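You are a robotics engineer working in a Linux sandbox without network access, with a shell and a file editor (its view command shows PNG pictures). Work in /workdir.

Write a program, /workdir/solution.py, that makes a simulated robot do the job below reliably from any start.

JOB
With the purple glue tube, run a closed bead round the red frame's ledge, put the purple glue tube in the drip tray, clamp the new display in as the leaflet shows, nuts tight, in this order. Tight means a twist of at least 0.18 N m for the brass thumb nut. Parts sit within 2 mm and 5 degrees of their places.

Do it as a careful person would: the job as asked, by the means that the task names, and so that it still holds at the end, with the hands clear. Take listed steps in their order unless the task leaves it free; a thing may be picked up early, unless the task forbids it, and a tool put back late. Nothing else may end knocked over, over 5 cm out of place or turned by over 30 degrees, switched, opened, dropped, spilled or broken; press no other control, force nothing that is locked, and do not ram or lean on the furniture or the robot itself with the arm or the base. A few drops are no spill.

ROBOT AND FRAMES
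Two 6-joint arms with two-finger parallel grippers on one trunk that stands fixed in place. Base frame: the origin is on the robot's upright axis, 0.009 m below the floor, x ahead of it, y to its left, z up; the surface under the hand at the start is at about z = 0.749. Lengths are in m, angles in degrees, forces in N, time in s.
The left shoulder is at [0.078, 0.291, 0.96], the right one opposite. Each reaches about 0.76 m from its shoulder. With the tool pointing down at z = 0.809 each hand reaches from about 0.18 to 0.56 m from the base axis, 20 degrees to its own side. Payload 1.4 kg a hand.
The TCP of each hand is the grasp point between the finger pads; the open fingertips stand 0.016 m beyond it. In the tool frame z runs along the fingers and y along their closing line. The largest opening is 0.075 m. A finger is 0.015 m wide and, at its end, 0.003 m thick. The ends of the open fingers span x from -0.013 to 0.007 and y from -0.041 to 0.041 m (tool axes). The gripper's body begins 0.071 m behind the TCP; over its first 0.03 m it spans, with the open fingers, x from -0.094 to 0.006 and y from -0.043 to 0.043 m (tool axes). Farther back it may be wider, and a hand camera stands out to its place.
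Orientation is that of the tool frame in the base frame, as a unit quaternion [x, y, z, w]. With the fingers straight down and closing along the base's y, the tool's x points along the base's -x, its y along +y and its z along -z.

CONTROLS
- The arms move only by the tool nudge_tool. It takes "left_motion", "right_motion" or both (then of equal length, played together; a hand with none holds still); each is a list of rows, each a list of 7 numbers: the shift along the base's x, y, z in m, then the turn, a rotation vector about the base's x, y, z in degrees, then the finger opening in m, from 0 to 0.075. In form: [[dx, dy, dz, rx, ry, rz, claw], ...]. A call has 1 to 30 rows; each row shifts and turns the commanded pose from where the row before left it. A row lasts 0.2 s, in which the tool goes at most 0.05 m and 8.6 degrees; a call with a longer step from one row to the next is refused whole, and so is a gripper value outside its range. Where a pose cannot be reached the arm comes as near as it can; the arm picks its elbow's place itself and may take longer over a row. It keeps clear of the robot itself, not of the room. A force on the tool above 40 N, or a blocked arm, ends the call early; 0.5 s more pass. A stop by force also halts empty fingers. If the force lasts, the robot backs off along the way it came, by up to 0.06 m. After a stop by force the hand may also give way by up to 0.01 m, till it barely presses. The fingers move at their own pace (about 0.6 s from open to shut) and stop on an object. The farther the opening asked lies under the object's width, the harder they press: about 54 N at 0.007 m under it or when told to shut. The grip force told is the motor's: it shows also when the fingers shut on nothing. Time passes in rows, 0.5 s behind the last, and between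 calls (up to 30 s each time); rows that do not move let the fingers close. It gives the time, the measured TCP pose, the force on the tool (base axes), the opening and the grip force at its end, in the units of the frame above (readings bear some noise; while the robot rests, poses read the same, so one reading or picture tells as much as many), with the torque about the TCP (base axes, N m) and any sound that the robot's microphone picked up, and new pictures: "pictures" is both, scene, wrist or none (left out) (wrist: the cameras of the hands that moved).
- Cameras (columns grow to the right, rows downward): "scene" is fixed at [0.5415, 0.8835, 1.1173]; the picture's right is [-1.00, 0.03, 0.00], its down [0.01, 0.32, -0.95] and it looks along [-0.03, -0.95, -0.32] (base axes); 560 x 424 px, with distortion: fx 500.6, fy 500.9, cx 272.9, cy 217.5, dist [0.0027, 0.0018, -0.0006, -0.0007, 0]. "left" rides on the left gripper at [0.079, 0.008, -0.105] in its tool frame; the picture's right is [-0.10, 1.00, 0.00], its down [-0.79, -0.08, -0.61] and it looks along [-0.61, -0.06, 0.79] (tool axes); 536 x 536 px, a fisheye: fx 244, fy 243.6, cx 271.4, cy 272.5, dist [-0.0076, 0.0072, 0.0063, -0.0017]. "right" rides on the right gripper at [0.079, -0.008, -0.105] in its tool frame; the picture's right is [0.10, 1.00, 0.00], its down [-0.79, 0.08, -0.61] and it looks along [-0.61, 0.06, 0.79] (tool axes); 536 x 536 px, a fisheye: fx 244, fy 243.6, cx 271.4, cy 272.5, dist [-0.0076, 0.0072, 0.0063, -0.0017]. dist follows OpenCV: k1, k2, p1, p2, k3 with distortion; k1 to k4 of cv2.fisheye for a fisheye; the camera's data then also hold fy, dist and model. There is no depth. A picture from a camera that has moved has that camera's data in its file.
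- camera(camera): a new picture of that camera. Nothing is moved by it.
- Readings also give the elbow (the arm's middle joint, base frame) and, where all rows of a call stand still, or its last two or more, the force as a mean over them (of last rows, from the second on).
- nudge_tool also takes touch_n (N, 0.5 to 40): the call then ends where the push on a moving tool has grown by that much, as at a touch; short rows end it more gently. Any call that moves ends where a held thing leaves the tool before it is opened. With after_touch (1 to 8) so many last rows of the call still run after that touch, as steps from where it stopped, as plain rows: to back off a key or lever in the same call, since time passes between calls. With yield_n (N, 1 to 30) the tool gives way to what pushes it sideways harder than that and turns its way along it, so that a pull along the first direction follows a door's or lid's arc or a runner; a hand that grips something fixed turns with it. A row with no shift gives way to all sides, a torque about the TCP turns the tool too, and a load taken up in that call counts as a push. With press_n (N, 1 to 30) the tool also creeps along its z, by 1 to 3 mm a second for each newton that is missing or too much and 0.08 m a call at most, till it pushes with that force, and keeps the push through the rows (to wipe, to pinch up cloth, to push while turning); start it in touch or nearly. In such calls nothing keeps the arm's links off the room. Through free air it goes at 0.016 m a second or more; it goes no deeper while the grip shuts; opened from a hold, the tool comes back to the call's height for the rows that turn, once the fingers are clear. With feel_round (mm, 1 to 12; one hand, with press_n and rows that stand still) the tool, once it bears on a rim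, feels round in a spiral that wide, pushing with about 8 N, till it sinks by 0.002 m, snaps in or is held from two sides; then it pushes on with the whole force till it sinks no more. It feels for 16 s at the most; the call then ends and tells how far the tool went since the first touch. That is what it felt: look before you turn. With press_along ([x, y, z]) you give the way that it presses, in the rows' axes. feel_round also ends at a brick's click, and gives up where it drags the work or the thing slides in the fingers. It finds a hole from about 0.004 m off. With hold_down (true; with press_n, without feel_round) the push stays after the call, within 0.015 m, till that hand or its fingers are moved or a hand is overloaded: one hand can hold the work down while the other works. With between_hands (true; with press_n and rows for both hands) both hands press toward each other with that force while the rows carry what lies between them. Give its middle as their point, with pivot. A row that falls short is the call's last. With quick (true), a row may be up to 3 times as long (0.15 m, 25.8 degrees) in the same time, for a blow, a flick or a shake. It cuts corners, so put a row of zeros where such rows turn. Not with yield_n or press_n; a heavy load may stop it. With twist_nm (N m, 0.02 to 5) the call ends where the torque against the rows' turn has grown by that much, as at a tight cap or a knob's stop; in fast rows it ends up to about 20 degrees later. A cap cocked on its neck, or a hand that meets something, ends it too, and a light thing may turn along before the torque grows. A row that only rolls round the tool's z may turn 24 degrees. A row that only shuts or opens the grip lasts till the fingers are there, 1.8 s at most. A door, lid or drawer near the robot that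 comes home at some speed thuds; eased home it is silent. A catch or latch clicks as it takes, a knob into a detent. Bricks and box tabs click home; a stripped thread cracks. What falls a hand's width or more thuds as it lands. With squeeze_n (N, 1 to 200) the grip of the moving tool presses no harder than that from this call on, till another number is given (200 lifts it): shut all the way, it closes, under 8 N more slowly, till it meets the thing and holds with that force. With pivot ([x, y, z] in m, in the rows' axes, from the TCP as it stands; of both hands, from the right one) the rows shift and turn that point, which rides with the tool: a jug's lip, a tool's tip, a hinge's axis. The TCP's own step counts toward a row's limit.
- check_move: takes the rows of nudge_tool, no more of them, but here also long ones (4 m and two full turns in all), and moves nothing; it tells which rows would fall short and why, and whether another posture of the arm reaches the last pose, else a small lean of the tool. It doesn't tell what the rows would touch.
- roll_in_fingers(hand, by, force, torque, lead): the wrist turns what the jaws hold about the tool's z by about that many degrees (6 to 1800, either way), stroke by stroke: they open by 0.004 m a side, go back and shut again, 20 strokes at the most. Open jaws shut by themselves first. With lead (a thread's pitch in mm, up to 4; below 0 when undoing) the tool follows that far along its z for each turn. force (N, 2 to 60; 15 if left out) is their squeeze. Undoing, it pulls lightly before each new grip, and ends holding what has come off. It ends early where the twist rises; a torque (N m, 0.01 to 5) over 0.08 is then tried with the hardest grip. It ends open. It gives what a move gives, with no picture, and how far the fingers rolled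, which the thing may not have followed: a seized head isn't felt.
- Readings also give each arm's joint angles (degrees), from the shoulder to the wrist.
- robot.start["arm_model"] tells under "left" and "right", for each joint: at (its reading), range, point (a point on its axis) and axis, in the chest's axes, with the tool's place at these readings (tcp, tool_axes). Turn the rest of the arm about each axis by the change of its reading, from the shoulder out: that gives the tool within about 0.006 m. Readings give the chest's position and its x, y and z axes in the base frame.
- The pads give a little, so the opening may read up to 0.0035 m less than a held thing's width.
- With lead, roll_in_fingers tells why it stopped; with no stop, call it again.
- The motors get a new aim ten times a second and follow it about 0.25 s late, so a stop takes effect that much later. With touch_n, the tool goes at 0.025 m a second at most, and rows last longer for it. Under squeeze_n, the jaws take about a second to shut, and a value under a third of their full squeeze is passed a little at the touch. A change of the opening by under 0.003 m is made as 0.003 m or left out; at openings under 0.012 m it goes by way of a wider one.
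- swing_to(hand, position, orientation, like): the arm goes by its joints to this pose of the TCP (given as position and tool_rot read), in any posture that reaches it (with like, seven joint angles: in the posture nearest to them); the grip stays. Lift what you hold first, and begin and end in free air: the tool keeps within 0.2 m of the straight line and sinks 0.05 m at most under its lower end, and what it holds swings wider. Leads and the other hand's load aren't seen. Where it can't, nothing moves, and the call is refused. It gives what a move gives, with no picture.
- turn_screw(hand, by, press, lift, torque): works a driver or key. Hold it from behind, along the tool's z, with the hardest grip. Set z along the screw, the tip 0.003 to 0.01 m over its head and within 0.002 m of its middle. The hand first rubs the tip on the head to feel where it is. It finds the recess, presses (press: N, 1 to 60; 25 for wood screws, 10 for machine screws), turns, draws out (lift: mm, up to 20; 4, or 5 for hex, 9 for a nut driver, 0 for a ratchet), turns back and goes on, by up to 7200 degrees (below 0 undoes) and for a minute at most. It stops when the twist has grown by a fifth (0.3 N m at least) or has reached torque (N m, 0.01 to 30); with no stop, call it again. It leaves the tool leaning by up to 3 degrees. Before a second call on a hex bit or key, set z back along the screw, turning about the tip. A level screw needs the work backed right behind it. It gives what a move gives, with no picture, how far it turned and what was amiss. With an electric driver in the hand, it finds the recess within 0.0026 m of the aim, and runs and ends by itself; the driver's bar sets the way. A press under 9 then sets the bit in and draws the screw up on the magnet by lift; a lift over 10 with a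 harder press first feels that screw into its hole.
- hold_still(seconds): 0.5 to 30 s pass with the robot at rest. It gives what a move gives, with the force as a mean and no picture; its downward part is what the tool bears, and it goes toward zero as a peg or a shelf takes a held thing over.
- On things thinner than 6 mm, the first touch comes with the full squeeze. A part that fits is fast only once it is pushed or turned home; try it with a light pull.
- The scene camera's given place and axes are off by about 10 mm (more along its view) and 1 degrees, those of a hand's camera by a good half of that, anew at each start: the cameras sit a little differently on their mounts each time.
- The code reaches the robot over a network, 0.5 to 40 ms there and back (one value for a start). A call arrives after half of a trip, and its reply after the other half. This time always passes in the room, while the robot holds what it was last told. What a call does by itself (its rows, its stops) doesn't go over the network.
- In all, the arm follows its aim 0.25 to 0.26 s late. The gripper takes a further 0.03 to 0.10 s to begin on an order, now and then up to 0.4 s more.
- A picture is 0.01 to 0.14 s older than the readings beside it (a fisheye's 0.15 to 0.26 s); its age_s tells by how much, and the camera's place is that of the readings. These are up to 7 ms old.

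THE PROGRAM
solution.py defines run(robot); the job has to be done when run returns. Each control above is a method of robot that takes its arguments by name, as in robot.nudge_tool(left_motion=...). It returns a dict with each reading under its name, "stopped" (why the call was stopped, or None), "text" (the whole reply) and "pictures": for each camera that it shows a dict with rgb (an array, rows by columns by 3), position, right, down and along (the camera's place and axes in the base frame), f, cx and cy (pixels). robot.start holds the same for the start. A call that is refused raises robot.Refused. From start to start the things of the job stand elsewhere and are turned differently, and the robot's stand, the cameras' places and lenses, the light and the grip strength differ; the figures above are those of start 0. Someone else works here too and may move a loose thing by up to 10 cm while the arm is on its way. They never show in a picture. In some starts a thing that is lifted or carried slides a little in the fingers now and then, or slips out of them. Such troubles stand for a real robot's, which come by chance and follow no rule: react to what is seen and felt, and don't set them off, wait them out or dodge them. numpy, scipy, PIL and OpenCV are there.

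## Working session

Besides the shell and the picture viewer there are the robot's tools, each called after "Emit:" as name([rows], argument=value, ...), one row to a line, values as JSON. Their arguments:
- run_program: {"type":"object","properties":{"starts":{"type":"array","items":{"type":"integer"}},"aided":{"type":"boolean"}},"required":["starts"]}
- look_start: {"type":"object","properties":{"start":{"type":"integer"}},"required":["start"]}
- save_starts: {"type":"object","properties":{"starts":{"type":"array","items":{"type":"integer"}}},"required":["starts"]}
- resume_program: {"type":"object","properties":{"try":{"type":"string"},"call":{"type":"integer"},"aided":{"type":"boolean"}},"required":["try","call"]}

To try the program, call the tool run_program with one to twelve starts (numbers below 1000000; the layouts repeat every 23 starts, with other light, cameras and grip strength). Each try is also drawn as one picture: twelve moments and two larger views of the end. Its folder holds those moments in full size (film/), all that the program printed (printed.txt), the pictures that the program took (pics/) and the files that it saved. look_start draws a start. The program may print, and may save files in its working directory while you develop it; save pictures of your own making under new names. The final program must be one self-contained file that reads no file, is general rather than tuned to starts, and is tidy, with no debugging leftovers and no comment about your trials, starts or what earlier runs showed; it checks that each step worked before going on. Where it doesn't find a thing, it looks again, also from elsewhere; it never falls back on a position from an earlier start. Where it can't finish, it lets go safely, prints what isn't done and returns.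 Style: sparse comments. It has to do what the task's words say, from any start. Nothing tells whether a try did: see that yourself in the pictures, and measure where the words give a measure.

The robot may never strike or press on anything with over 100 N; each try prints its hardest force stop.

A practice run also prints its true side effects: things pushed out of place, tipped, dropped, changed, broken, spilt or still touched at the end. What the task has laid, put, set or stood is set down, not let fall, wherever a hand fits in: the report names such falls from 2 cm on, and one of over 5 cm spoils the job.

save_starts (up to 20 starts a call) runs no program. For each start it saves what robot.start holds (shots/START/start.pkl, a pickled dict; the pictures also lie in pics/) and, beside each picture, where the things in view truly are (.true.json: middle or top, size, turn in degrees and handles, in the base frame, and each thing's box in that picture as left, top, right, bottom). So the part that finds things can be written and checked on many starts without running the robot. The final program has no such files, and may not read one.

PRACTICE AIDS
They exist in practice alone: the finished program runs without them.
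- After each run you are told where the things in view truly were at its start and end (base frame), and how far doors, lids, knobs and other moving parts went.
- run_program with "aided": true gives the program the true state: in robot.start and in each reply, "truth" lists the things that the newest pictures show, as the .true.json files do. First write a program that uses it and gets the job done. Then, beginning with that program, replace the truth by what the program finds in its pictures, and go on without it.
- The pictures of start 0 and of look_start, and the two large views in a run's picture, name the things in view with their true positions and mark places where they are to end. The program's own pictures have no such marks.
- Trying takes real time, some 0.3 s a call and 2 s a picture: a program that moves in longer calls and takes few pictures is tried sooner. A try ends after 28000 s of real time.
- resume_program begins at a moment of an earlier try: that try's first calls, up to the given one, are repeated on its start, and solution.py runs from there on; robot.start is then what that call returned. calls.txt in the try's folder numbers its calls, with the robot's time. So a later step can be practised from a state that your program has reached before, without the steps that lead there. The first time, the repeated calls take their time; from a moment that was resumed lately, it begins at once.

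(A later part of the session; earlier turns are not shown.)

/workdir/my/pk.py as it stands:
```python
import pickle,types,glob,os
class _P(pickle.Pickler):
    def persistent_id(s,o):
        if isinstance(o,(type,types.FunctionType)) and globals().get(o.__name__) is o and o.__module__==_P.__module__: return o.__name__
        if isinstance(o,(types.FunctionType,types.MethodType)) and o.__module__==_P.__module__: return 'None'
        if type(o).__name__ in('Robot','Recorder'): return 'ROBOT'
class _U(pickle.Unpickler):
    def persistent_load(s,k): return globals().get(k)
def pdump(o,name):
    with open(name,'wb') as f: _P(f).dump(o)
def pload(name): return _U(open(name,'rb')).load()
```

```bash
cd /workdir && wc -l src/*.py my/dev.py my/pk.py && cat my/mk.sh && cat my/dev.py && tail -30 solution.py
```

```text
   348 src/arm.py
    74 src/cam.py
   147 src/fit.py
    48 src/grip.py
   181 src/hands.py
   418 src/job.py
   113 src/kin.py
   180 src/look.py
    55 src/parts.py
   191 src/plan.py
    29 src/press.py
   125 src/scan.py
   270 src/things.py
    32 src/tube.py
    58 my/dev.py
    11 my/pk.py
  2280 total
#!/bin/bash
# usage: mk.sh "FROM='031_start21/s0';SKIP=();LAST=99;VERBOSE=1"
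cd /workdir; (cat src/{kin,cam,fit,grip,arm,press,tube,parts,scan,things,plan,look,hands,job}.py my/pk.py my/dev.py; echo "FROM=None;SKIP=();LAST=99;VERBOSE=0"; echo "$1") > solution.py
import time,sys,os
START=int((os.getcwd().split('start')+['-1'])[1])
np.set_printoptions(precision=1,suppress=True,linewidth=170)
class DEV:
    shots=0;tries=3;job=None;f=None
    @staticmethod
    def say(*a):
        if DEV.f is None: DEV.f=open('detail.txt','w')
        _print(f'[{DEV.shots}]',*a,file=DEV.f,flush=True)
    @staticmethod
    def tell(job,what,thing,fit,ref=None):
        ref=thing.pose if ref is None else ref
        rel=gap(np.eye(4),inv(job.press.pose)@fit.pose)/metric(np.ones(6))
        DEV.say(what,thing.name,fit.count,f'{fit.support:.2f}',fit.good,'d',gap(ref,fit.pose)/metric(np.ones(6)),'at',rel,'col',np.round(np.percentile(getattr(thing,'shares',[]),[25,50])*100) if len(getattr(thing,'shares',[])) else '',DEV.err(job,thing,fit.pose))
    @staticmethod
    def err(job,thing,T):
        key={'glue tube':('purple',.0765),'display':('new display',.0015),'rubber pad':('rubber',.004),'press plate':('clear',.0172),'thumb nut':('nut',.007),'drip tray':('drip tray',.009)}.get(thing.name)
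        a=max(job.arms,key=lambda a:a.reply['clock']);tr=getattr(a,'truth',None) or []
        if not key or getattr(job,'true',None) is None: return ''
        p=apply(inv(job.press.pose)@T,Z*key[1])
        c=[apply(inv(job.true),t['centre']) for t in tr if key[0] in t['name'] and 'centre' in t]
        return 'ERR '+str(min((p-x for x in c),key=norm)*1000) if c else ''
_print=print
def print(*a):
    DEV.say(*a)
    if VERBOSE or str(a[0]).startswith(('Not done',)): _print(*a)
def run(robot):
    if FROM:
        job=pload(f'/workdir/runs/{FROM}.pkl');DEV.shots=job.shots
        for a in job.arms: a.robot=robot
    else:
        job=Job(robot);job.k=0
        if globals().get('SHORT'): job.dry=[0,1,30,31]
        if 'truth' in robot.start:
            f=[t for t in robot.start['truth'] if t['name']=='red frame'][0];job.true=pose(np.array(f['centre'])-[0,0,.004],rot(Z*rad(f['yaw']+180)))
    line_=[]
    if START in globals().get('DROP',{}):
        dose=Job.dose;job.dry=list(range(DROP[START]-1,DROP[START]+8));done=[]
        def drop(self,arm,station,yaw):
            if station==DROP[START] and not done:
                done.append(1);arm.load=None;arm.grip(.04,4);self.tube.lost=True;raise Setback('test drop')
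            dose(self,arm,station,yaw)
        Job.dose=drop;globals()['LAST']=2
    if globals().get('SHORT'): Job.gaps=lambda *a:[]
    try:
        if 'EXP' in globals(): return EXP(job)
        for k,(name,step) in enumerate(job.steps()):
            if k<job.k or k in SKIP: continue
            if k>LAST: break
            ok=job.attempt(step);t=max(a.reply['clock'] for a in job.arms)
            line_.append(f'{k}:{t:.1f}');DEV.say('== step',k,name,ok,t,'cpu',round(time.process_time()))
            if not ok: print('Not done:',name);break
            job.k=k+1;job.shots=DEV.shots;pdump(job,f's{k}.pkl')
        if LAST==99: job.withdraw()
    except Exception as e:
        import traceback;DEV.say(traceback.format_exc());_print('CRASH',repr(e)[:80])
    finally:
        pdump(job,'end.pkl');_print(' '.join(line_),'pics',DEV.shots,'cpu',round(time.process_time()))
                done.append(1);arm.load=None;arm.grip(.04,4);self.tube.lost=True;raise Setback('test drop')
            dose(self,arm,station,yaw)
        Job.dose=drop;globals()['LAST']=2
    if globals().get('SHORT'): Job.gaps=lambda *a:[]
    try:
        if 'EXP' in globals(): return EXP(job)
        for k,(name,step) in enumerate(job.steps()):
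            if k<job.k or k in SKIP: continue
            if k>LAST: break
            ok=job.attempt(step);t=max(a.reply['clock'] for a in job.arms)
            line_.append(f'{k}:{t:.1f}');DEV.say('== step',k,name,ok,t,'cpu',round(time.process_time()))
            if not ok: print('Not done:',name);break
            job.k=k+1;job.shots=DEV.shots;pdump(job,f's{k}.pkl')
        if LAST==99: job.withdraw()
    except Exception as e:
        import traceback;DEV.say(traceback.format_exc());_print('CRASH',repr(e)[:80])
    finally:
        pdump(job,'end.pkl');_print(' '.join(line_),'pics',DEV.shots,'cpu',round(time.process_time()))
FROM=None;SKIP=();LAST=99;VERBOSE=0
FROM='044_start46/s6'
def EXP(job):
    send=Arm.send;last={}
    def s(self,path,**o):
        send(self,path,**o)
        if len(path)>5:
            t={x['name'][:3]:x for x in self.robot.camera(camera='scene')['truth'] if x['name'][:3] in('red','rub','cle','bra','new') and 'centre' in x and norm(x['centre']-job.true[:3,3])<.1}
            DEV.say('T',len(path),*[(k,*(apply(inv(job.true),x['centre'])*1000).round().astype(int).tolist(),x['yaw']) for k,x in t.items()])
    Arm.send=s
    job.run_down(0)
```

```bash
cd /workdir && sed -n 1,420p src/job.py
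```

```text
# ------------------------------------------------------------------ the job

BEAD, LEDGE = (loop(rounded(0.03205, 0.0744, LEDGE_Z, 0.0055), LIGHT, spacing=spacing) for spacing in (0.0049, 0.001))


class Job(Handler):
    TRIES = 8
    NOZZLE_GAP = 0.0019
    STRIDE = 7.5
    PITCH = 0.001
    # The twist beyond the wrist's own drag, for a weak and for a strong grip.
    TIGHT = 0.24, 0.28

    def __init__(self, robot):
        super().__init__(robot)
        self.pressure, self.laps = 25, 0
        self.dry = list(range(len(BEAD)))

    def over_ledge(self, station, yaw, height):
        """The tube's pose at a station of the bead, leaning away from the studs."""
        at = BEAD["at"][station]
        return self.press.pose @ self.frame @ pose(at + Z * height, rot(-Y * at[0] * 3.2) @ rot(Z * yaw))

    def gluing_yaw(self, arm, grasp):
        return min(((max(self.cost(arm, self.over_ledge(k, yaw, 0) @ grasp, 0.02, self.tube) for k in range(0, len(BEAD), 11)), yaw)
                    for yaw in rad(np.arange(0, 360, 20))), key=first)

    def take_tube(self):
        arm = self.pick(self.tube, lambda arm, grasp: self.gluing_yaw(arm, grasp)[0] + 40 * norm(self.tray.centre - arm.chain.foot))
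        if self.tube.sheathed:
            self.stand.pose = pose([*self.tube.home[:2, 3], self.table])
            self.tube.sheathed = self.stand.lost = False
        return arm

    def run_bead(self):
        arm = self.take_tube()
        if self.dry:
            self.glue(arm)
        self.stand_aside(arm)
        self.dry = self.gaps(self.overview(self.other(arm)), min(0.58 + 0.08 * self.laps, 0.85))
        if len(self.dry) > len(BEAD) / 3:
            self.pressure = min(self.pressure + 4, 33)
        if self.dry:
            raise Setback("the bead of glue is not closed")

    def glue(self, arm):
        tube = self.tube
        yaw = self.gluing_yaw(arm, inv(tube.hold))[1]

        def tool(station, height=0.0):
            return self.over_ledge(station, yaw, height) @ inv(tube.hold)

        self.travel(arm, tool(self.dry[0], 0.055))
        descent = [0.04, 0.008]
        while self.dry:
            stretch = [station for station in self.dry if station < self.dry[0] + 15]
            self.watch(arm, apply(self.in_frame(0.014), BEAD["at"][stretch].mean(0)), 0.2, 35, [arm.reach(tool(k)) for k in stretch])
            self.measure(arm)
            while descent:
                arm.glide(tool(self.dry[0], descent.pop(0)))
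            for station in stretch:
                self.dose(arm, station, yaw)
                self.dry.pop(0)
            if self.dry and self.dry[0] > stretch[-1] + 3:
                self.rise(arm, 0.04)
                return self.glue(arm)
        self.laps += 1
        self.rise(arm, 0.05)

    def stand_aside(self, arm):
        """Swing the tube away from the press, so that the other hand can look at the bead."""
        foot, above = arm.chain.foot, apply(self.press.pose, Z * 0.13)
        start = moved(arm.tool, Z * (above[2] - 0.05 - self.tube.pose[2, 3]))
        inward = unit((foot - start[:3, 3]) * [1, 1, 0])

        def dislike(T):
            cost = self.cost(arm, T, 0.02, self.tube)
            return cost if cost == np.inf else cost + 200 * abs(norm(balls(arm, arm.solve(T))[4:, :3] - above, axis=1).min() - 0.19)

        self.travel(arm, min((pose(foot, rot(Z * rad(swing) * np.sign(foot[1]))) @ pose(-foot) @ moved(start, pull * inward)
                              for swing in range(0, 41, 8) for pull in (0, 0.05, 0.1, 0.15)), key=dislike))

    def skim(self, arm, station, yaw):
        """Carry the nozzle along above the ledge."""
        here = norm(apply(self.press.pose @ self.frame, BEAD["at"]) - self.tube.pose[:3, 3], axis=1).argmin()
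        self.close_in(arm, self.over_ledge(here, yaw, 0), 0.014)
        way = np.linspace(here, here + wrap(station - here, len(BEAD)), 12).round().astype(int) % len(BEAD)
        for stations in (way[:1], dict.fromkeys(way)):
            arm.trace([arm.reach(self.over_ledge(k, yaw, 0.01) @ inv(self.tube.hold)) for k in stations], speed=0.3)

    def dose(self, arm, station, yaw):
        goal = functools.partial(self.over_ledge, station, yaw, self.NOZZLE_GAP)
        if norm(gap(self.tube.pose, goal())[:3] * [1, 1, 3]) > 0.009:
            self.skim(arm, station, yaw)
            self.measure(arm)
        self.align(arm, goal, (*(1.8 - 0.9 * abs(self.press.pose[:2, :3] @ BEAD["out"][station])), 0.8, 2, 2, 4))
        arm.grip(0, 2, squeeze_n=self.pressure)
        DEV.say("dose", station, arm.reply[arm.side + "_finger_force"], arm.opening)  #DEV
        arm.grip(0, 1, squeeze_n=self.tube.squeeze)

    def overview(self, arm):
        """Two close pictures of the whole frame, from either side."""
        views, shown = [], apply(self.press.pose, rounded(0.045, 0.09, 0.007))
        for side in unit(np.array([[0.42, 0.15, 1], [-0.48, 0.05, 1]])) @ self.press.pose[:3, :3].T:
            self.vantage(arm, apply(self.press.pose, Z * 0.013), shown, 0.14, lambda back: 20 * norm(back - side) ** 2)
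            views.append(self.unloaded(self.anchor(arm)).without(self.press.pose, STUDS[:, None] + PIN))
        if not all(view.anchored for view in views):
            raise Setback("the press cannot be made out")
        self.follow_frame(views)
        return views

    def gaps(self, views, palest):
        """The stations near which the pale ledge still shows instead of black glue."""
        nearness, paleness = np.zeros(len(LEDGE)), np.ones(len(LEDGE))
        inward = LEDGE["at"] - np.multiply.outer([-0.1, 0.3, 0.7, 2.5, 3.1, 3.7], LEDGE["out"]) * MM
        for view in views:
            view = view.within(self.in_frame(0))
            uv, sight = view.pixel(inward), view.pose[:3, 3] - LEDGE["at"]
            light = ndimage.uniform_filter1d(view.sample(view.rgb, uv) @ LIGHT, 3, mode="wrap")
            floor = ndimage.median_filter(light[3:].max(0), 31, mode="wrap")
            near = ndimage.minimum_filter(view.sees(uv).all(0), 7, mode="wrap") * sharpness(view, inward[0])
            near[(sight * LEDGE["out"]).sum(1) > 0.7 * sight[:, 2]] /= 4
            paleness = np.where(near > nearness, light[:3].min(0) / (floor + 1), paleness)
            nearness = np.maximum(near, nearness)
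        print("paleness", np.percentile(paleness, [10, 50, 90, 99, 100]) * 100, paleness.argmax(), "near", np.percentile(nearness, [0, 10, 50])); np.save("pale", [paleness, nearness])  #DEV
        return np.flatnonzero((cdist(BEAD["at"], LEDGE["at"][paleness > palest]) < 0.003).any(1)).tolist()

    def lying_in_tray(self, arm):
        tube, options = self.tube, []
        body = np.concatenate(TUBE_SOLIDS)
        for heading, pitch, roll in itertools.product((-98, -90, -82, 82, 90, 98), (6, 14, 22), range(0, 360, 15)):
            axes = rot(Z * rad(heading)) @ rot(X * rad(90 - pitch)) @ rot(Z * rad(roll))
            points = body @ axes.T
            lying = pose(-(points.min(0) + points.max(0)) / 2 * [1, 1, 0] + Z * (0.006 - points[:, 2].min()), axes)
            fall = apply(lying, Z * 0.076)[2] - 0.015
            edgewise = math.asin(axes[2, 0])
            for x in (-0.012, 0, 0.012):
                T = moved(lying, (x, -0.011 * edgewise * np.sign(axes[1, 0]), 0))
                tool = self.tray.pose @ T @ inv(tube.hold)
                if tool[2, 2] < 0 and arm.solve(moved(tool, Z * 0.04)) is not None:
                    cost = self.cost(arm, tool, 0.035, tube) + (fall / 0.012) ** 4 + 60 * abs(x) + (edgewise / 1.1) ** 6 + abs(abs(heading) - 90) / 10
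                    options.append((cost, T))
        cost, T = min(options, key=first, default=(np.inf, None))
        if cost == np.inf:
            raise Setback("the drip tray is out of reach")
        print(f"tray cost {cost:.1f}", T[:3, 3] / MM, deg(arm.solve(self.tray.pose @ T @ inv(tube.hold))).round())  #DEV
        return T

    def tube_in_tray(self):
        tube, tray = self.tube, self.tray
        views = self.glances(tube.hand, tray.centre, 0.08, 2)
        for some in (views, views[:1], views[1:]):
            for T in purple_patches(some, around(tray.centre, 0.13) + Z * (tray.pose[2, 3] + 0.027)):
                DEV.say("patch", (inv(tray.pose) @ T)[[0, 1, 1], [3, 3, 1]] * [1000, 1000, 57])  #DEV
                if (abs((inv(tray.pose) @ T)[[0, 1, 1], [3, 3, 1]]) < [0.045, 0.028, 0.52]).all():
                    tube.pose = T @ pose((0, 0.076, -0.012), rot(X * np.pi / 2))
                    return True
        tube.lost = True
        return False

    def lay_tube(self):
        tube, tray = self.tube, self.tray
        if tray.lost:
            self.search(tray)
        if not tube.in_hand and self.tube_in_tray():
            return
        arm = self.pick(tube, lambda arm, grasp: 40 * norm(tray.centre - arm.chain.foot))
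        self.park(self.other(arm))
        lying = self.lying_in_tray(arm)
        self.travel(arm, moved(tray.pose @ lying, Z * 0.04) @ inv(tube.hold))
        self.refit(tray, [self.unloaded(self.look(arm))], (5, 5, 1.5, 0.3, 0.3, 3))
        arm.glide(moved(tray.pose @ lying, Z * 0.005) @ inv(tube.hold), 0.03)
        arm.settle(tray.pose @ lying @ inv(tube.hold), within=(3, 3, 1.5, 2, 2, 2), tries=5)
        self.release(arm, 0.04, 0.045)
        if not self.tube_in_tray():
            raise Setback("the glue tube is not lying in the drip tray")

    def in_frame(self, height):
        return self.press.pose @ self.frame @ pose(Z * height)

    def seat_display(self):
        display = self.display
        if display.lost:
            self.search(display)
        if any(arm.load for arm in self.arms) or not display.near(self.in_frame(0.005), (5, 5, 4, 4, 6, 3)):
            self.fitted = []
            arm, _ = self.bring(display, self.in_frame(0.01))
            tips = apply(inv(display.hold), hand_points(0.07))[:, 2].min()
            self.align(arm, lambda: self.in_frame(0.009 - min(tips, 0)), (0.45, 0.5, 0.8, 0.6, 1, 0.3))
            self.release(arm)
        self.fitted, arm = [display], display.hand
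        self.park(self.other(arm))
        for _ in range(4):
            hidden = self.hidden_rim(arm)
            if not len(hidden):
                return
            self.rub(arm, -self.press.pose[:3, :3] @ unit(hidden["out"].mean(0)))
        raise Setback("the display does not lie flush in the frame")

    def hidden_rim(self, arm):
        """Where the display rides up on the frame, it hides a stretch of the red rim from a camera across from it."""
        views, amounts, across = self.overview(arm), [], []
        self.display.pose = self.in_frame(0.005)
        self.refit(self.display, views, (4, 4, 1, 0.3, 0.3, 2))
        points = apply(self.in_frame(0), RIM["at"] + np.multiply.outer(np.arange(-3.5, 3.6, 0.25), RIM["out"]) * MM)
        grey = apply(self.in_frame(0), RIM["at"] + 0.012 * RIM["out"])
        for view in views:
            colour = view.sample(view.rgb, view.pixel(points))
            colour /= np.median(view.sample(view.rgb, view.pixel(grey)), 0) + 1
            amounts.append(np.maximum(colour[..., 0] - 1.15 * colour[..., 1:].mean(2), 0).sum(0))
            sight = RIM["at"] - apply(inv(self.press.pose), view.pose[:3, 3])
            slope = (sight * RIM["out"]).sum(1) / -sight[:, 2]
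            across.append(view.sees(view.pixel(points)).all(0) & (slope > 0.2) & (slope < 0.9))
        amounts, across = np.array(amounts), np.array(across)
        if not across.any():
            raise Setback("the frame's rim cannot be made out")
        hidden = (across & (amounts < 0.16 * np.percentile(amounts[across], 80))).any(0)
        print("rim", across.any(0).sum(), np.percentile(amounts[across], [0, 3, 10, 50, 80]), np.flatnonzero(hidden), apply(inv(self.press.pose), [v.pose[:3, 3] for v in views]).ravel() / MM)  #DEV
        return RIM[ndimage.uniform_filter(hidden * 1.0, 21, mode="wrap") > 0.6]

    def rub(self, arm, way):
        """Slide the display a little with the fingertips."""
        touch = self.in_frame(0.01) @ inv(self.display.hold)
        arm.claw = 0
        self.travel(arm, moved(touch, Z * 0.012))
        self.anchor(arm)
        arm.glide(moved(touch, -Z * 0.006), 0.02, free=False)
        arm.trace([arm.reach(moved(touch, 0.005 * way - Z * 0.006))], free=False, rest=3)
        self.rise(arm, 0.03)
        arm.claw = OPEN

    def lay_pad(self):
        place = between(self.press.pose, self.press.pose @ self.frame, 0.5)
        arm, goal = self.bring(self.pad, moved(place, Z * 0.0095))
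        self.align(arm, lambda: goal, (0.5, 0.5, 0.8, 0.8, 1.2, 0.7))
        self.release(arm)
        self.check(self.pad, moved(goal, -Z * 0.002), (1.1, 1.1, 2, 3, 4, 2))
        self.fitted.append(self.pad)

    def thread(self, arm, over, stride, within):
        """Lower a held thing past where it can catch on the studs, trying a little aside where it does."""
        thing = arm.load
        near = unit((apply(arm.tool, arm.mount[:3, 3]) - over[:3, 3]) * [1, 1, 0])
        side = np.cross(Z, near)
        for offset in (0, near, 0, 2 * near, side, -side, -near):
            goal = moved(over, stride * offset)
            self.align(arm, lambda: goal, within)
            arm.ease(moved(goal, -Z * 0.0075) @ inv(thing.hold), thing.hold[:3, 3], within, 0.0026, False)
            self.measure(arm)
            print("thread", gap(over, thing.pose)[:3] / MM)  #DEV
            if apply(inv(over) @ thing.pose, thing.holes)[:, 2].max() < -0.0045 and norm(gap(over, thing.pose)[:2]) < 0.005:
                return
            arm.settle(moved(arm.tool, Z * gap(thing.pose, over)[2]), tries=3, free=False)
        raise Setback(f"the {thing.name} catches on a stud")

    def fit_plate(self):
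        arm, over = self.bring(self.plate, moved(self.press.pose, Z * 0.038))
        for depth in (0, 0.016):
            self.thread(arm, moved(over, -Z * depth), 0.0005, (0.45, 0.45, 1, 0.7, 0.7, 0.3))
        self.release(arm)
        self.check(self.plate, moved(over, -Z * 0.0225), (2.2, 2.2, 1.6, 1.2, 1.5, 2))
        self.fitted.append(self.plate)

    def start_nut(self, k):
        top = self.press.pose @ pose(STUDS[k])
        nut = min((nut for nut in self.nuts if nut.stud is None),
                  key=lambda nut: (nut.home is None, nut.lost or norm(nut.centre - top[:3, 3])))
        arm, over = self.bring(nut, moved(top, Z * 0.0025))
        self.thread(arm, over, 0.0013, (0.5, 0.5, 0.8, 1.5, 1.5, 5))
        self.release(arm, 0.025)
        self.check(nut, moved(over, -Z * 0.0085), (3, 3, 4, 15, 15, 360))
        nut.stud = k

    def stroke_poses(self, nut):
        """The arm and the longest clockwise sweep of tool poses round a nut."""
        options = []
        for arm, tilt in itertools.product(self.arms, (0, 10, 20, 30, 40)):
            sweep = [pinch(arm.bearing(nut.centre) + turn, rad(tilt), 0.005) for turn in rad(np.arange(112, -113, -self.STRIDE))]
            costs = np.array([self.cost(arm, moved(T, nut.pose[:3, 3]), nut.gape, nut) for T in sweep])
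            costs[[arm.solve(moved(T, nut.pose[:3, 3] + Z * 0.02)) is None for T in sweep]] = np.inf
            options += [(run.start - run.stop + tilt / 5 + 5 * costs[run].max(), arm, sweep[run]) for limit in (1.2, 4)
                        for run, in ndimage.find_objects(ndimage.label(costs < limit)[0]) if run.stop - run.start > 6]
        if not options:
            raise Setback("no hand can turn the thumb nut")
        _, arm, sweep = min(options, key=first)
        hasattr(nut, "said") or print("strokes", arm.side, len(sweep), deg(math.acos(-sweep[0][2, 2])).round()); nut.said = 1  #DEV
        return arm, sweep

    def gauge(self, arm, nut):
        """How far a nut has gone down its stud."""
        view, stud = self.anchor(arm), apply(self.press.pose, STUDS[nut.stud])
        fit = max((nut.match([view], pose(stud - Z * depth), (0.4, 0.4, 3, 0.1, 0.1, 0.01)) for depth in (0.006, 0.009, 0.012)),
                  key=counted)
        DEV.tell(self, "gauge", nut, fit)  #DEV
        if not fit.good:
            raise Setback("the thumb nut does not show on its stud")
        nut.pose = pose([*stud[:2], fit.pose[2, 3]])
        return stud[2] - nut.pose[2, 3]

    def straddle(self, nut):
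        arm, sweep = self.stroke_poses(nut)
        self.park(self.other(arm))
        arm.claw = nut.gape
        self.travel(arm, moved(sweep[0], nut.pose[:3, 3] + Z * 0.02))
        self.gauge(arm, nut)
        arm.glide(moved(sweep[0], nut.pose[:3, 3]), 0.03)
        return arm, sweep

    def seize(self, arm, nut, sweep, squeeze):
        """Grip a nut at the start of a sweep; gives the postures that turn it."""
        path = [arm.reach(moved(T, nut.pose[:3, 3])) for T in sweep]
        arm.settle(arm.place(path[0]), within=(2, 2, 1.5, 3, 3, 5), tries=4)
        arm.clasp(squeeze, nut.width + 0.001)
        if not nut.fills(arm.opening):
            raise Setback("the fingers missed the thumb nut")
        return path[1:]

    def run_down(self, k):
        """Turn a nut down till it is just clear of the plate, which one nut alone would lever up."""
        nut = next(nut for nut in self.nuts if nut.stud == k)
        arm, sweep = self.straddle(nut)
        lead = (len(sweep) - 1) * self.STRIDE / 360 * self.PITCH
        least = min(self.gauge(arm, nut) + nut.thread / 2, 0.008)
        while nut.thread > lead / 2:
            path = self.seize(arm, nut, sweep, 15)
            arm.trace(path[:3], free=False, rest=2)
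            nut.drags += (arm.twist(nut.centre),)
            arm.trace(path[3:], free=False, rest=2)
            print(f"  stroke {nut.stud} {nut.drags[-1] * 100:.0f} {arm.twist(nut.centre) * 100:.0f}")  #DEV
            arm.grip(nut.gape, 2)
            nut.pose, nut.thread = moved(nut.pose, -Z * lead), nut.thread - lead
            arm.trace([arm.reach(moved(T, nut.pose[:3, 3])) for T in sweep[-2::-1]], rest=1)
        if self.gauge(arm, nut) < least:
            nut.thread = 2 * self.PITCH
            raise Setback("the thumb nut does not run down its stud")
        self.rise(arm, 0.03)
        self.fitted.append(nut)

    def wrench(self, nut):
        """Turn a nut till it is tight, for one sweep at most; tells whether it hardly gave."""
        arm, sweep = self.straddle(nut)
        twists = [0]
        for q in self.seize(arm, nut, sweep, 50):
            arm.trace([q], free=False, rest=2)
            twists.append(arm.twist(nut.centre) - np.clip(np.median(nut.drags), 0.04, 0.15))
            if twists[-1] > np.clip(0.006 * arm.reply[arm.side + "_finger_force"], *self.TIGHT):
                break
        print(f"  stroke {nut.stud}", " ".join(f"{t * 100:.0f}" for t in twists[1:]), "F%.0f" % arm.reply[arm.side + "_finger_force"])  #DEV
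        arm.grip(nut.gape, 2)
        self.rise(arm, 0.03)
        return len(twists) <= min(5, len(sweep) - 1)

    def tighten(self):
        """Go round the nuts crosswise till none of them gives any more."""
        firm = 0
        for nut in sorted(self.nuts, key=lambda nut: nut.stud) * 12:
            try:
                firm = firm + 1 if self.wrench(nut) else 0
            except Setback as why:
                self.recover(why)
                firm = min(firm, 1)
            if firm > len(self.nuts):
                return
        raise Setback("the thumb nuts do not come tight")

    def steps(self):
        yield "finding the things", self.take_stock
        yield "the bead of glue", self.run_bead
        yield "the glue tube into the drip tray", self.lay_tube
        yield "the display into the frame", self.seat_display
        yield "the rubber pad onto the display", self.lay_pad
        yield "the press plate over the studs", self.fit_plate
        for k in range(len(STUDS)):
            yield f"thumb nut {k + 1} onto its stud", functools.partial(self.start_nut, k)
            yield f"thumb nut {k + 1} down to the plate", functools.partial(self.run_down, k)
        yield "the thumb nuts tight", self.tighten

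    def recover(self, why):
        print(f"Setback: {why}.")
        for arm in self.arms:
            with contextlib.suppress(Setback):
                if not arm.load and arm.tool[2, 3] < self.table + 0.12:
                    self.release(arm, 0.04)

    def attempt(self, step):
        for _ in range(self.TRIES):
            try:
                step()
                return True
            except (Setback, ValueError, IndexError, cv2.error) as why:
                isinstance(why, Setback) or DEV.say(__import__("traceback").format_exc())  #DEV
                self.recover(why)
        return False

    def put_back(self, arm):
        thing = arm.load
        if thing:
            home = [] if thing is self.tube else [thing.home]
            for place in itertools.chain(home, self.resting_places(thing)):
                if self.cost(arm, place @ inv(thing.hold), thing.gape, thing) < np.inf:
                    return self.set_down(arm, place)

    def withdraw(self):
        """Set down what a hand still holds and take both hands clear."""
        if self.tube.in_hand:
            self.attempt(self.lay_tube)
        for action in (self.put_back, self.park):
            for arm in self.arms:
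                self.attempt(functools.partial(action, arm))


def run(robot):
    job = Job(robot)
    undone = [name for name, _ in itertools.dropwhile(lambda step: job.attempt(step[1]), job.steps())]
    job.withdraw()
    print("Not done: " + "; ".join(undone) + "." if undone else "The job is done.")
```

```bash
cd /workdir && cat src/plan.py src/hands.py
```

```text
# --------------------------------------------------------- keeping in the clear

def studded(solids, spacing):
    """Points about that far apart on the edges and across the faces of convex solids."""
    points = []
    for solid in solids:
        a, b = solid[ConvexHull(solid).simplices[:, [[0, 1], [1, 2], [2, 0]]].reshape(-1, 2).T]
        points.append(np.linspace(a, b, 25).reshape(-1, 3))
    points = np.concatenate([*solids, *points])
    return points[np.unique(np.round(points / spacing), axis=0, return_index=True)[1]]


@functools.cache
def hand_points(opening):
    solids = gripper_solids(opening) + [np.r_[np.eye(3), -np.eye(3)] * 0.018 + [0.088, 0, -0.117]]
    fine = studded(solids, 0.005)
    return np.r_[studded(solids, 0.018), fine[fine[:, 2] > -0.01]]


def balls(arm, q):
    """The arm as spheres: rows of centre and radius."""
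    (shoulder, elbow, crook, wrist, motor, knuckle), T = arm.chain.links(q)
    hand = apply(T, np.array([[-44, 0, -125], [-44, 0, -75], [-15, 0, -30], [0, 0, 0], [35, 0, -117], [88, 0, -117]]) * MM)
    centres = np.r_[np.linspace(shoulder, elbow, 4), np.linspace(crook, wrist, 4), [motor, knuckle], hand]
    return np.c_[centres, np.array([55, 50, 50, 55, 45, 45, 45, 50, 50, 50, 40, 62, 45, 30, 15, 22]) * MM]


def apart(a, b):
    return (cdist(a[:, :3], b[:, :3]) - a[:, 3:] - b[:, 3]).min()


class Trunk(Thing):
    blocks = blocks((20, 0, 95, 400, 0, 800, 905), (0, 0, 45, 45, 45, 0, 1600), (60, 300, 55, 55, 55, 800, 1000), (60, -300, 55, 55, 55, 800, 1000))


def strain(q):
    """Cost of a posture: a stretched elbow is hard to steer finely, and joints need room to their stops."""
    return (max(0, -deg(q[2]) - 25) / 20) ** 2 + 4 * np.exp(-deg(np.minimum(q - Chain.LOW, Chain.HIGH - q)) / 4).sum()


def afresh(target, eyes, steep):
    """Rates lines of sight: unlike those from the given eyes, and about so steep."""
    before = unit(np.reshape(eyes, (-1, 3)) - target)
    return lambda back: 3 * max((before @ back) ** 2, default=0) + ((deg(math.asin(back[2])) - steep) / 20) ** 2 + 20 * max(0, 0.42 - back[2])


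class Bench:
    """The two arms, what is known of the things, and safe ways among them."""

    def __init__(self, robot):
        self.arms = [Arm(robot, side) for side in ("left", "right")]
        self.trunk = Trunk(np.eye(4))
        self.press, self.tray, self.stand = Press(), Tray(), Stand()
        self.tube, self.display, self.pad, self.plate = Tube(), Display(), Pad(), Plate()
        self.nuts = [Nut() for _ in STUDS]
        self.things = [self.press, self.stand, self.tube, self.tray, self.display, self.pad, self.plate, *self.nuts]
        self.table = 0.74
        self.floor = self.table + 0.175
        self.ground, self.posts = None, np.zeros((0, 3))

    def other(self, arm):
        return self.arms[arm is self.arms[0]]

    def room(self, points, *ignored):
        """The least distance from the points to the things on the bench."""
        low, high = points.min(0) - 0.17, points.max(0) + 0.17
        near = [thing for thing in self.things if not thing.lost and thing not in ignored
                and ((low < thing.centre) & (thing.centre < high)).all()]
        return min([0.04, *(thing.distance(points) for thing in near)])

    def cost(self, arm, T, opening, *ignored):
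        """How awkward a working pose is; infinite where the hand cannot be."""
        q = arm.solve(T)
        if q is None or self.trunk.distance(balls(arm, q)[7:, :3]) < 0.06:
            return np.inf
        points = apply(T, hand_points(opening))
        room = self.room(points, *ignored)
        tips = hand_points(opening)[:, 2] > 0
        if room < 0 or points[tips, 2].min() < self.table - 0.005:
            return np.inf
        room = min(room, points[~tips, 2].min() - self.table)
        crowd = (cdist(self.posts[:, :2], points[points[:, 2] < self.table + 0.13, :2]) < 0.025).any(0).sum()
        return strain(q) + (0.006 / (room + 0.002)) ** 2 + min(3, crowd / 20) if room > 0 else np.inf

    def bulk(self, arm):
        load = [apply(arm.load.hold, studded(arm.load.solids, 0.012))] if arm.load else []
        return np.concatenate([hand_points(round(arm.opening, 2)), *load])

    def leeway(self, arm, q, bulk):
        """Room to spare for an arm that passes through a posture."""
        points, other = apply(arm.place(q), bulk), self.other(arm)
        return min(self.room(points, arm.load), points[:, 2].min() - self.floor,
                   self.trunk.distance(balls(arm, q)[7:, :3]) - 0.05, apart(balls(arm, q), balls(other, other.q)) - 0.02)

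    def route(self, arm, goal):
        """The lowest way to a posture that keeps clear: up, across and down."""
        bulk, ends = self.bulk(arm), [arm.tool, arm.place(goal)]
        wanted = min(0.018, *(self.leeway(arm, q, bulk) - 0.002 for q in (arm.q, goal)))
        best = -np.inf, None

        def raised(T, level):
            rise = max(0, level - T[2, 3])
            inward = unit((arm.chain.foot - T[:3, 3]) * [1, 1, 0])
            options = (arm.solve(moved(T, rise * (Z + pull * inward))) for pull in (0, 0.3, 0.6, 1))
            return min((q for q in options if q is not None), key=lambda q: max(strain(q), 2), default=None)

        for level in min(T[2, 3] for T in ends) + np.array([0, 0.025, 0.05, 0.08, 0.12, 0.17, 0.23]):
            stops = [arm.q, *(raised(T, level) for T in ends if level > T[2, 3] + 0.005), goal]
            if any(q is None for q in stops):
                continue
            path = np.concatenate([np.linspace(a, b, 2 + int(abs(b - a).max() / rad(2.5))) for a, b in zip(stops, stops[1:])])
            places = np.array([arm.place(q)[:3, 3] for q in path])
            needed = np.minimum(0.018, wanted + 0.3 * cdist(places, places[[0, -1]]).min(1))
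            spare = min(self.leeway(arm, q, bulk) - need for q, need in zip(path, needed))
            if spare > best[0]:
                best = spare, stops[1:]
            if spare >= 0:
                break
        return best

    def travel(self, arm, T):
        goal, other = arm.reach(T), self.other(arm)
        spare, stops = self.route(arm, goal)
        if (spare < 0 or apart(balls(arm, goal), balls(other, other.q)) < 0.03) and not other.load and not self.parked(other):
            self.run(other, self.route(other, other.reach(self.berth(other))))
            spare, stops = self.route(arm, goal)
        self.run(arm, (spare, stops))

    def run(self, arm, route):
        spare, stops = route
        spare < 0 and print(f"   route {arm.side} spare {spare * 1000:.0f}")  #DEV
        if spare < -0.012:
            raise Setback(f"no clear way for the {arm.side} arm")
        if arm.calls > 20:
            arm.rejoin()
        arm.local = arm.local * math.exp(-abs(stops[-1] - arm.q).max() / rad(30))
        for q in stops:
            arm.trace([q], speed=0.5 if arm.load else 0.9)
            if arm.tool[2, 3] < self.table + (0.3 if arm.load else 0.15):
                arm.catch_up(q)

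    def berth(self, arm, azimuth=35, radius=0.25, tilt=10):
        azimuth = rad(azimuth) * np.sign(arm.chain.foot[1])
        return pose(arm.chain.foot + rot(Z * azimuth) @ [radius, 0, 0.04], facing(azimuth, rad(tilt)))

    def parked(self, arm):
        return norm(gap(arm.tool, self.berth(arm))[:3]) < 0.04

    def park(self, arm):
        if not self.parked(arm):
            self.travel(arm, self.berth(arm))

    def rise(self, arm, height, speed=0.04):
        """Go straight up, or as straight as the arm's reach allows."""
        inward = unit((arm.chain.foot - arm.tool[:3, 3]) * [1, 1, 0])
        goals = [moved(arm.tool, height * (Z + pull * inward)) for pull in (0, 0.15, 0.4, 1)]
        path = next(([q for q in map(arm.solve, line(arm.tool, T, 0.2 * speed)) if q is not None]
                     for T in goals if arm.solve(T) is not None), None)
        path = path or [arm.q - (JOINTS == 1) * height / 0.45]
        arm.trace(path, free=False)
        arm.catch_up(path[-1])

    def vantage(self, arm, target, shown, distance, dislike, coming=()):
        """Bring a hand's camera to where it has a clear view of the target, from the side least disliked."""
        other, bulk, options = self.other(arm), self.bulk(arm), []
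        lens = arm.lens.without(np.eye(4), gripper_solids(arm.opening if arm.load else arm.claw))
        for turn, tilt in itertools.product(range(-100, 101, 20), range(-32, 81, 16)):
            axes = facing(arm.bearing(target) + rad(turn), rad(tilt))
            for low, aside in [*itertools.product((-2, 13), (0, 24, -24)), (26, 0), (38, 0)]:
                back = -axes @ rot(X * rad(aside)) @ rot(-Y * rad(low)) @ Z
                rating = dislike(back) + abs(aside) / 100
                for scale in (1, 1.2, 1.45, 1.8, 2.3):
                    T = pose(target + back * distance * scale - axes @ arm.mount[:3, 3], axes)
                    q = arm.solve(T)
                    if q is not None:
                        seen = lens.sees(lens.pixel(apply(inv(T), [target, *shown])))
                        effort = strain(q) / 3 + abs(q - arm.q).max() / 4
                        options.append((rating + effort + 2 * scale - 8 * seen.mean() - 8 * seen[0], q, T))
        screen = apply(other.tool, hand_points(round(other.opening, 2)))
        busy = np.concatenate([balls(other, q) for q in (other.q, *coming)])
        for _, q, T in sorted(options, key=first):
            sight = np.linspace(apply(T, arm.mount[:3, 3]), target, 30)[:-4]
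            if (apart(balls(arm, q), busy) > 0.05 and self.leeway(arm, q, bulk) > 0.025 and cdist(sight, screen).min() > 0.014
                    and apart(np.c_[sight, np.zeros(len(sight))], balls(other, other.q)[:11]) > 0.01
                    and self.room(sight, self.tube, other.load) > 0.002):
                route = self.route(arm, q)
                if route[0] >= 0:
                    return self.run(arm, route)
        raise Setback(f"the {arm.side} camera finds no place to look from")


# ------------------------------------------------------- picking and placing

class Handler(Lookout):
    """Takes things up and sets them down."""

    AWKWARD = 15

    def holds(self, thing, now=True):
        """The ways in which a thing is or can be held, cheapest first."""
        if now and thing.in_hand:
            return [(0, thing.hand, inv(thing.hold))]
        options = [(effort + 0.6 * self.cost(arm, thing.pose @ grasp, thing.gape), arm, grasp)
                   for arm, (effort, grasp) in itertools.product(self.arms, thing.grasps())]
        return sorted(((cost + 5 * self.screened(thing, thing.approach(grasp, 0.012) @ arm.mount), arm, grasp)
                       for cost, arm, grasp in options if cost < np.inf and arm.solve(thing.approach(grasp, 0.035)) is not None), key=first)

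    def screened(self, thing, camera):
        return thing in self.nuts and self.room(np.linspace(camera[:3, 3], thing.centre + Z * 0.007, 20), thing) < 0.007

    def sight(self, thing, arm, spread, earlier=()):
        view = self.look(arm)
        if not self.screened(thing, view.pose):
            self.refit(thing, [view], thing.nearby * np.array(spread))
            if earlier and thing.size < 0.03:
                self.refit(thing, [*earlier, view], thing.nearby * np.array(thing.spread))

    def choose(self, holds, use):
        """The best of the holds with its whole cost, given the cost of using the thing so."""
        best = np.inf, None, None
        for cost, arm, grasp in holds:
            if cost < best[0]:
                best = min(best, (cost + use(arm, grasp), arm, grasp), key=first)
        return best

    def pick(self, thing, use):
        """Get a thing in hand in a way that serves its use, setting it down in between where it takes that."""
        if thing.lost:
            self.search(thing)
        cost, arm, grasp = self.choose(self.holds(thing), use)
        if cost > self.AWKWARD and thing.rigid:
            self.shunt(thing, use, cost)
            cost, arm, grasp = self.choose(self.holds(thing), use)
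        if not arm:
            raise Setback(f"no hand can get at the {thing.name}")
        print(f"choose {thing.name} {arm.side} cost {cost:.1f} q", arm.load is None and deg(arm.solve(thing.pose @ grasp)).round())  #DEV
        self.take(thing, arm, grasp)
        return arm

    def take(self, thing, arm, grasp):
        if arm.load is thing:
            return
        arm.claw = OPEN
        self.park(self.other(arm))
        views = self.glances(arm, thing.centre, max(0.04, thing.size), 1, [apply(thing.approach(grasp, 0.035), arm.mount[:3, 3])])
        self.refit(thing, views, (4, 4, 1, *[1 + thing.wobble / 3] * 2, thing.spread[5]))
        self.travel(arm, thing.approach(grasp, 0.035))
        self.sight(thing, arm, (3, 3, 1, 1, 1, 3), views)
        arm.claw = thing.gape
        arm.glide(thing.approach(grasp, 0.014))
        arm.settle(thing.approach(grasp, 0.012), within=(1.5, 1.5, 2, 2, 2, 2))
        self.sight(thing, arm, (2, 2, 0.3, 0.5, 0.5, 1))
        arm.ease(thing.pose @ grasp, within=(1.2, 1.2, 0.8, 1.2, 1.2, 1.5))
        hold = thing.held(arm.tool)
        arm.clasp(8)
        arm.grip(0, 2, squeeze_n=thing.squeeze)
        print(f"gripped {thing.name} {arm.opening:.4f}", arm.reply[arm.side + "_finger_force"])  #DEV
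        if not thing.fills(arm.opening):
            raise Setback(f"the fingers missed the {thing.name}")
        if thing.home is None:
            thing.home = thing.pose
        thing.hold, thing.hand, thing.seen, arm.load = hold, arm, [], thing
        arm.friction.forget(0.5)
        self.rise(arm, thing.lift, 0.025)

    def resting_places(self, thing):
        """Poses on free ground where a thing may be put for a while, the handiest first."""
        free = self.ground.free((thing.pose if thing.home is None else thing.home)[:3, 3] if thing is self.plate else None)
        spots = Ground.GRID[::4, ::4][free[::4, ::4] > 0.03] + Z * (self.table + 0.002)
        rim = studded(thing.solids, 0.012)
        for spot in sorted(spots, key=lambda spot: norm(spot - self.press.centre + X * 0.12)):
            for place in (moved(way, spot) for way in thing.stances()):
                points = apply(place, rim)
                if free[self.ground.cells(points)].min() > 0.01 and self.room(points, thing) > 0.015:
                    yield place

    def shunt(self, thing, use, dearest):
        """Set a thing down where it can be taken up in a better way."""
        was, holds, plans, known = thing.pose, self.holds(thing)[:40], [], {}
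        for place in itertools.islice(self.resting_places(thing), 60):
            cost, arm, grasp = self.choose(holds, lambda arm, grasp: self.turned(arm, thing, place, grasp, known)[0])
            if arm and len(plans) < 6:
                thing.pose = place
                cost += self.choose(self.holds(thing, False), use)[0]
                thing.pose = was
                if cost < dearest:
                    plans.append((cost, arm, grasp, place))
        if plans:
            _, arm, grasp, place = min(plans, key=first)
            print("shunt", len(plans), arm.side, place[:3, 2:].T.ravel() * 100)  #DEV
            self.take(thing, arm, grasp)
            self.set_down(arm, self.turned(arm, thing, place, inv(thing.hold), {})[1])

    def turned(self, arm, thing, goal, grasp, known):
        """The cheapest of the ways round that a thing can go into its place, with its cost."""
        options = []
        for turn in rad(thing.turns):
            T = goal @ pose(axes=rot(Z * turn))
            key = arm, *np.round(T @ grasp, 3).ravel()
            if key not in known:
                known[key] = self.cost(arm, T @ grasp, min(thing.width + 0.012, OPEN), thing)
                if arm.solve(moved(T @ grasp, Z * 0.02)) is None:
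                    known[key] = np.inf
            options.append((known[key], T))
        return min(options, key=first)

    def bring(self, thing, goal):
        """Carry a thing to just above goal, watched by the other hand."""
        def use(arm, grasp):
            edge_on = thing in self.nuts and apply(grasp, arm.mount[:3, 3])[2] < 0.06
            return self.turned(arm, thing, goal, grasp, known)[0] + self.AWKWARD * edge_on

        known = {}
        arm = self.pick(thing, use)
        cost, goal = self.turned(arm, thing, goal, inv(thing.hold), {})
        print(f"bring cost {cost:.1f}", cost < np.inf and deg(arm.solve(goal @ inv(thing.hold))).round())  #DEV
        if cost == np.inf:
            raise Setback(f"the {thing.name} cannot reach its place as it is held")
        self.travel(arm, moved(goal, Z * 0.016) @ inv(thing.hold))
        self.watch(arm, goal[:3, 3], 0.2, 35)
        self.measure(arm)
        self.close_in(arm, goal, 0.016)
        arm.glide(moved(goal, Z * 0.005) @ inv(thing.hold), 0.02)
        self.measure(arm)
        return arm, goal

    def close_in(self, arm, goal, height):
        """Lift a held thing that has strayed back to above its goal."""
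        for _ in range(3):
            if norm(gap(arm.load.pose, goal)[:2]) > 0.009:
                self.rise(arm, 0.015)
                self.travel(arm, moved(goal, Z * height) @ inv(arm.load.hold))
                self.measure(arm)

    def align(self, arm, goal, within):
        """Steer the held thing to goal(), till the cameras agree that it is there."""
        thing = arm.load
        for slack in (1.2, 1.2, 1.3, 1.5, 1.8, 2.2):
            self.close_in(arm, goal(), 0.012)
            arm.settle(goal() @ inv(thing.hold), thing.hold[:3, 3], within, 16)
            self.measure(arm)
            miss = arm.miss(goal() @ inv(thing.hold), thing.hold[:3, 3], within)
            DEV.say("align", miss)  #DEV
            if norm(miss.reshape(2, 3), axis=1).max() < slack:
                return
        raise Setback(f"the {thing.name} does not come to rest over its place")

    def release(self, arm, height=0.035, back=0.0):
        arm.load = None
        arm.grip(min(OPEN, arm.opening + 0.014), 3)
        arm.friction.forget(0.5)
        if back:
            arm.glide(arm.tool @ pose(-Z * back), 0.03, free=False)
        self.rise(arm, height)

    def check(self, thing, goal, within):
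        """See that a thing that was let go lies in its place."""
        thing.pose = goal
        views = [self.anchor(arm) for arm in self.arms]
        self.refit(thing, views, (3, 3, 3, 2, 2, thing.spread[5]))
        print(f"check {thing.name}", gap(np.eye(4), inv(goal) @ thing.pose) / metric(np.ones(6)))  #DEV
        if not thing.near(goal, within):
            raise Setback(f"the {thing.name} does not sit right")

    def set_down(self, arm, place):
        thing = arm.load
        self.travel(arm, moved(place, Z * 0.02) @ inv(thing.hold))
        arm.glide(moved(place, Z * 0.004) @ inv(thing.hold), 0.02)
        arm.settle(place @ inv(thing.hold), within=(3, 3, 1.2, 3, 3, 3), tries=4, free=False)
        self.release(arm)
```

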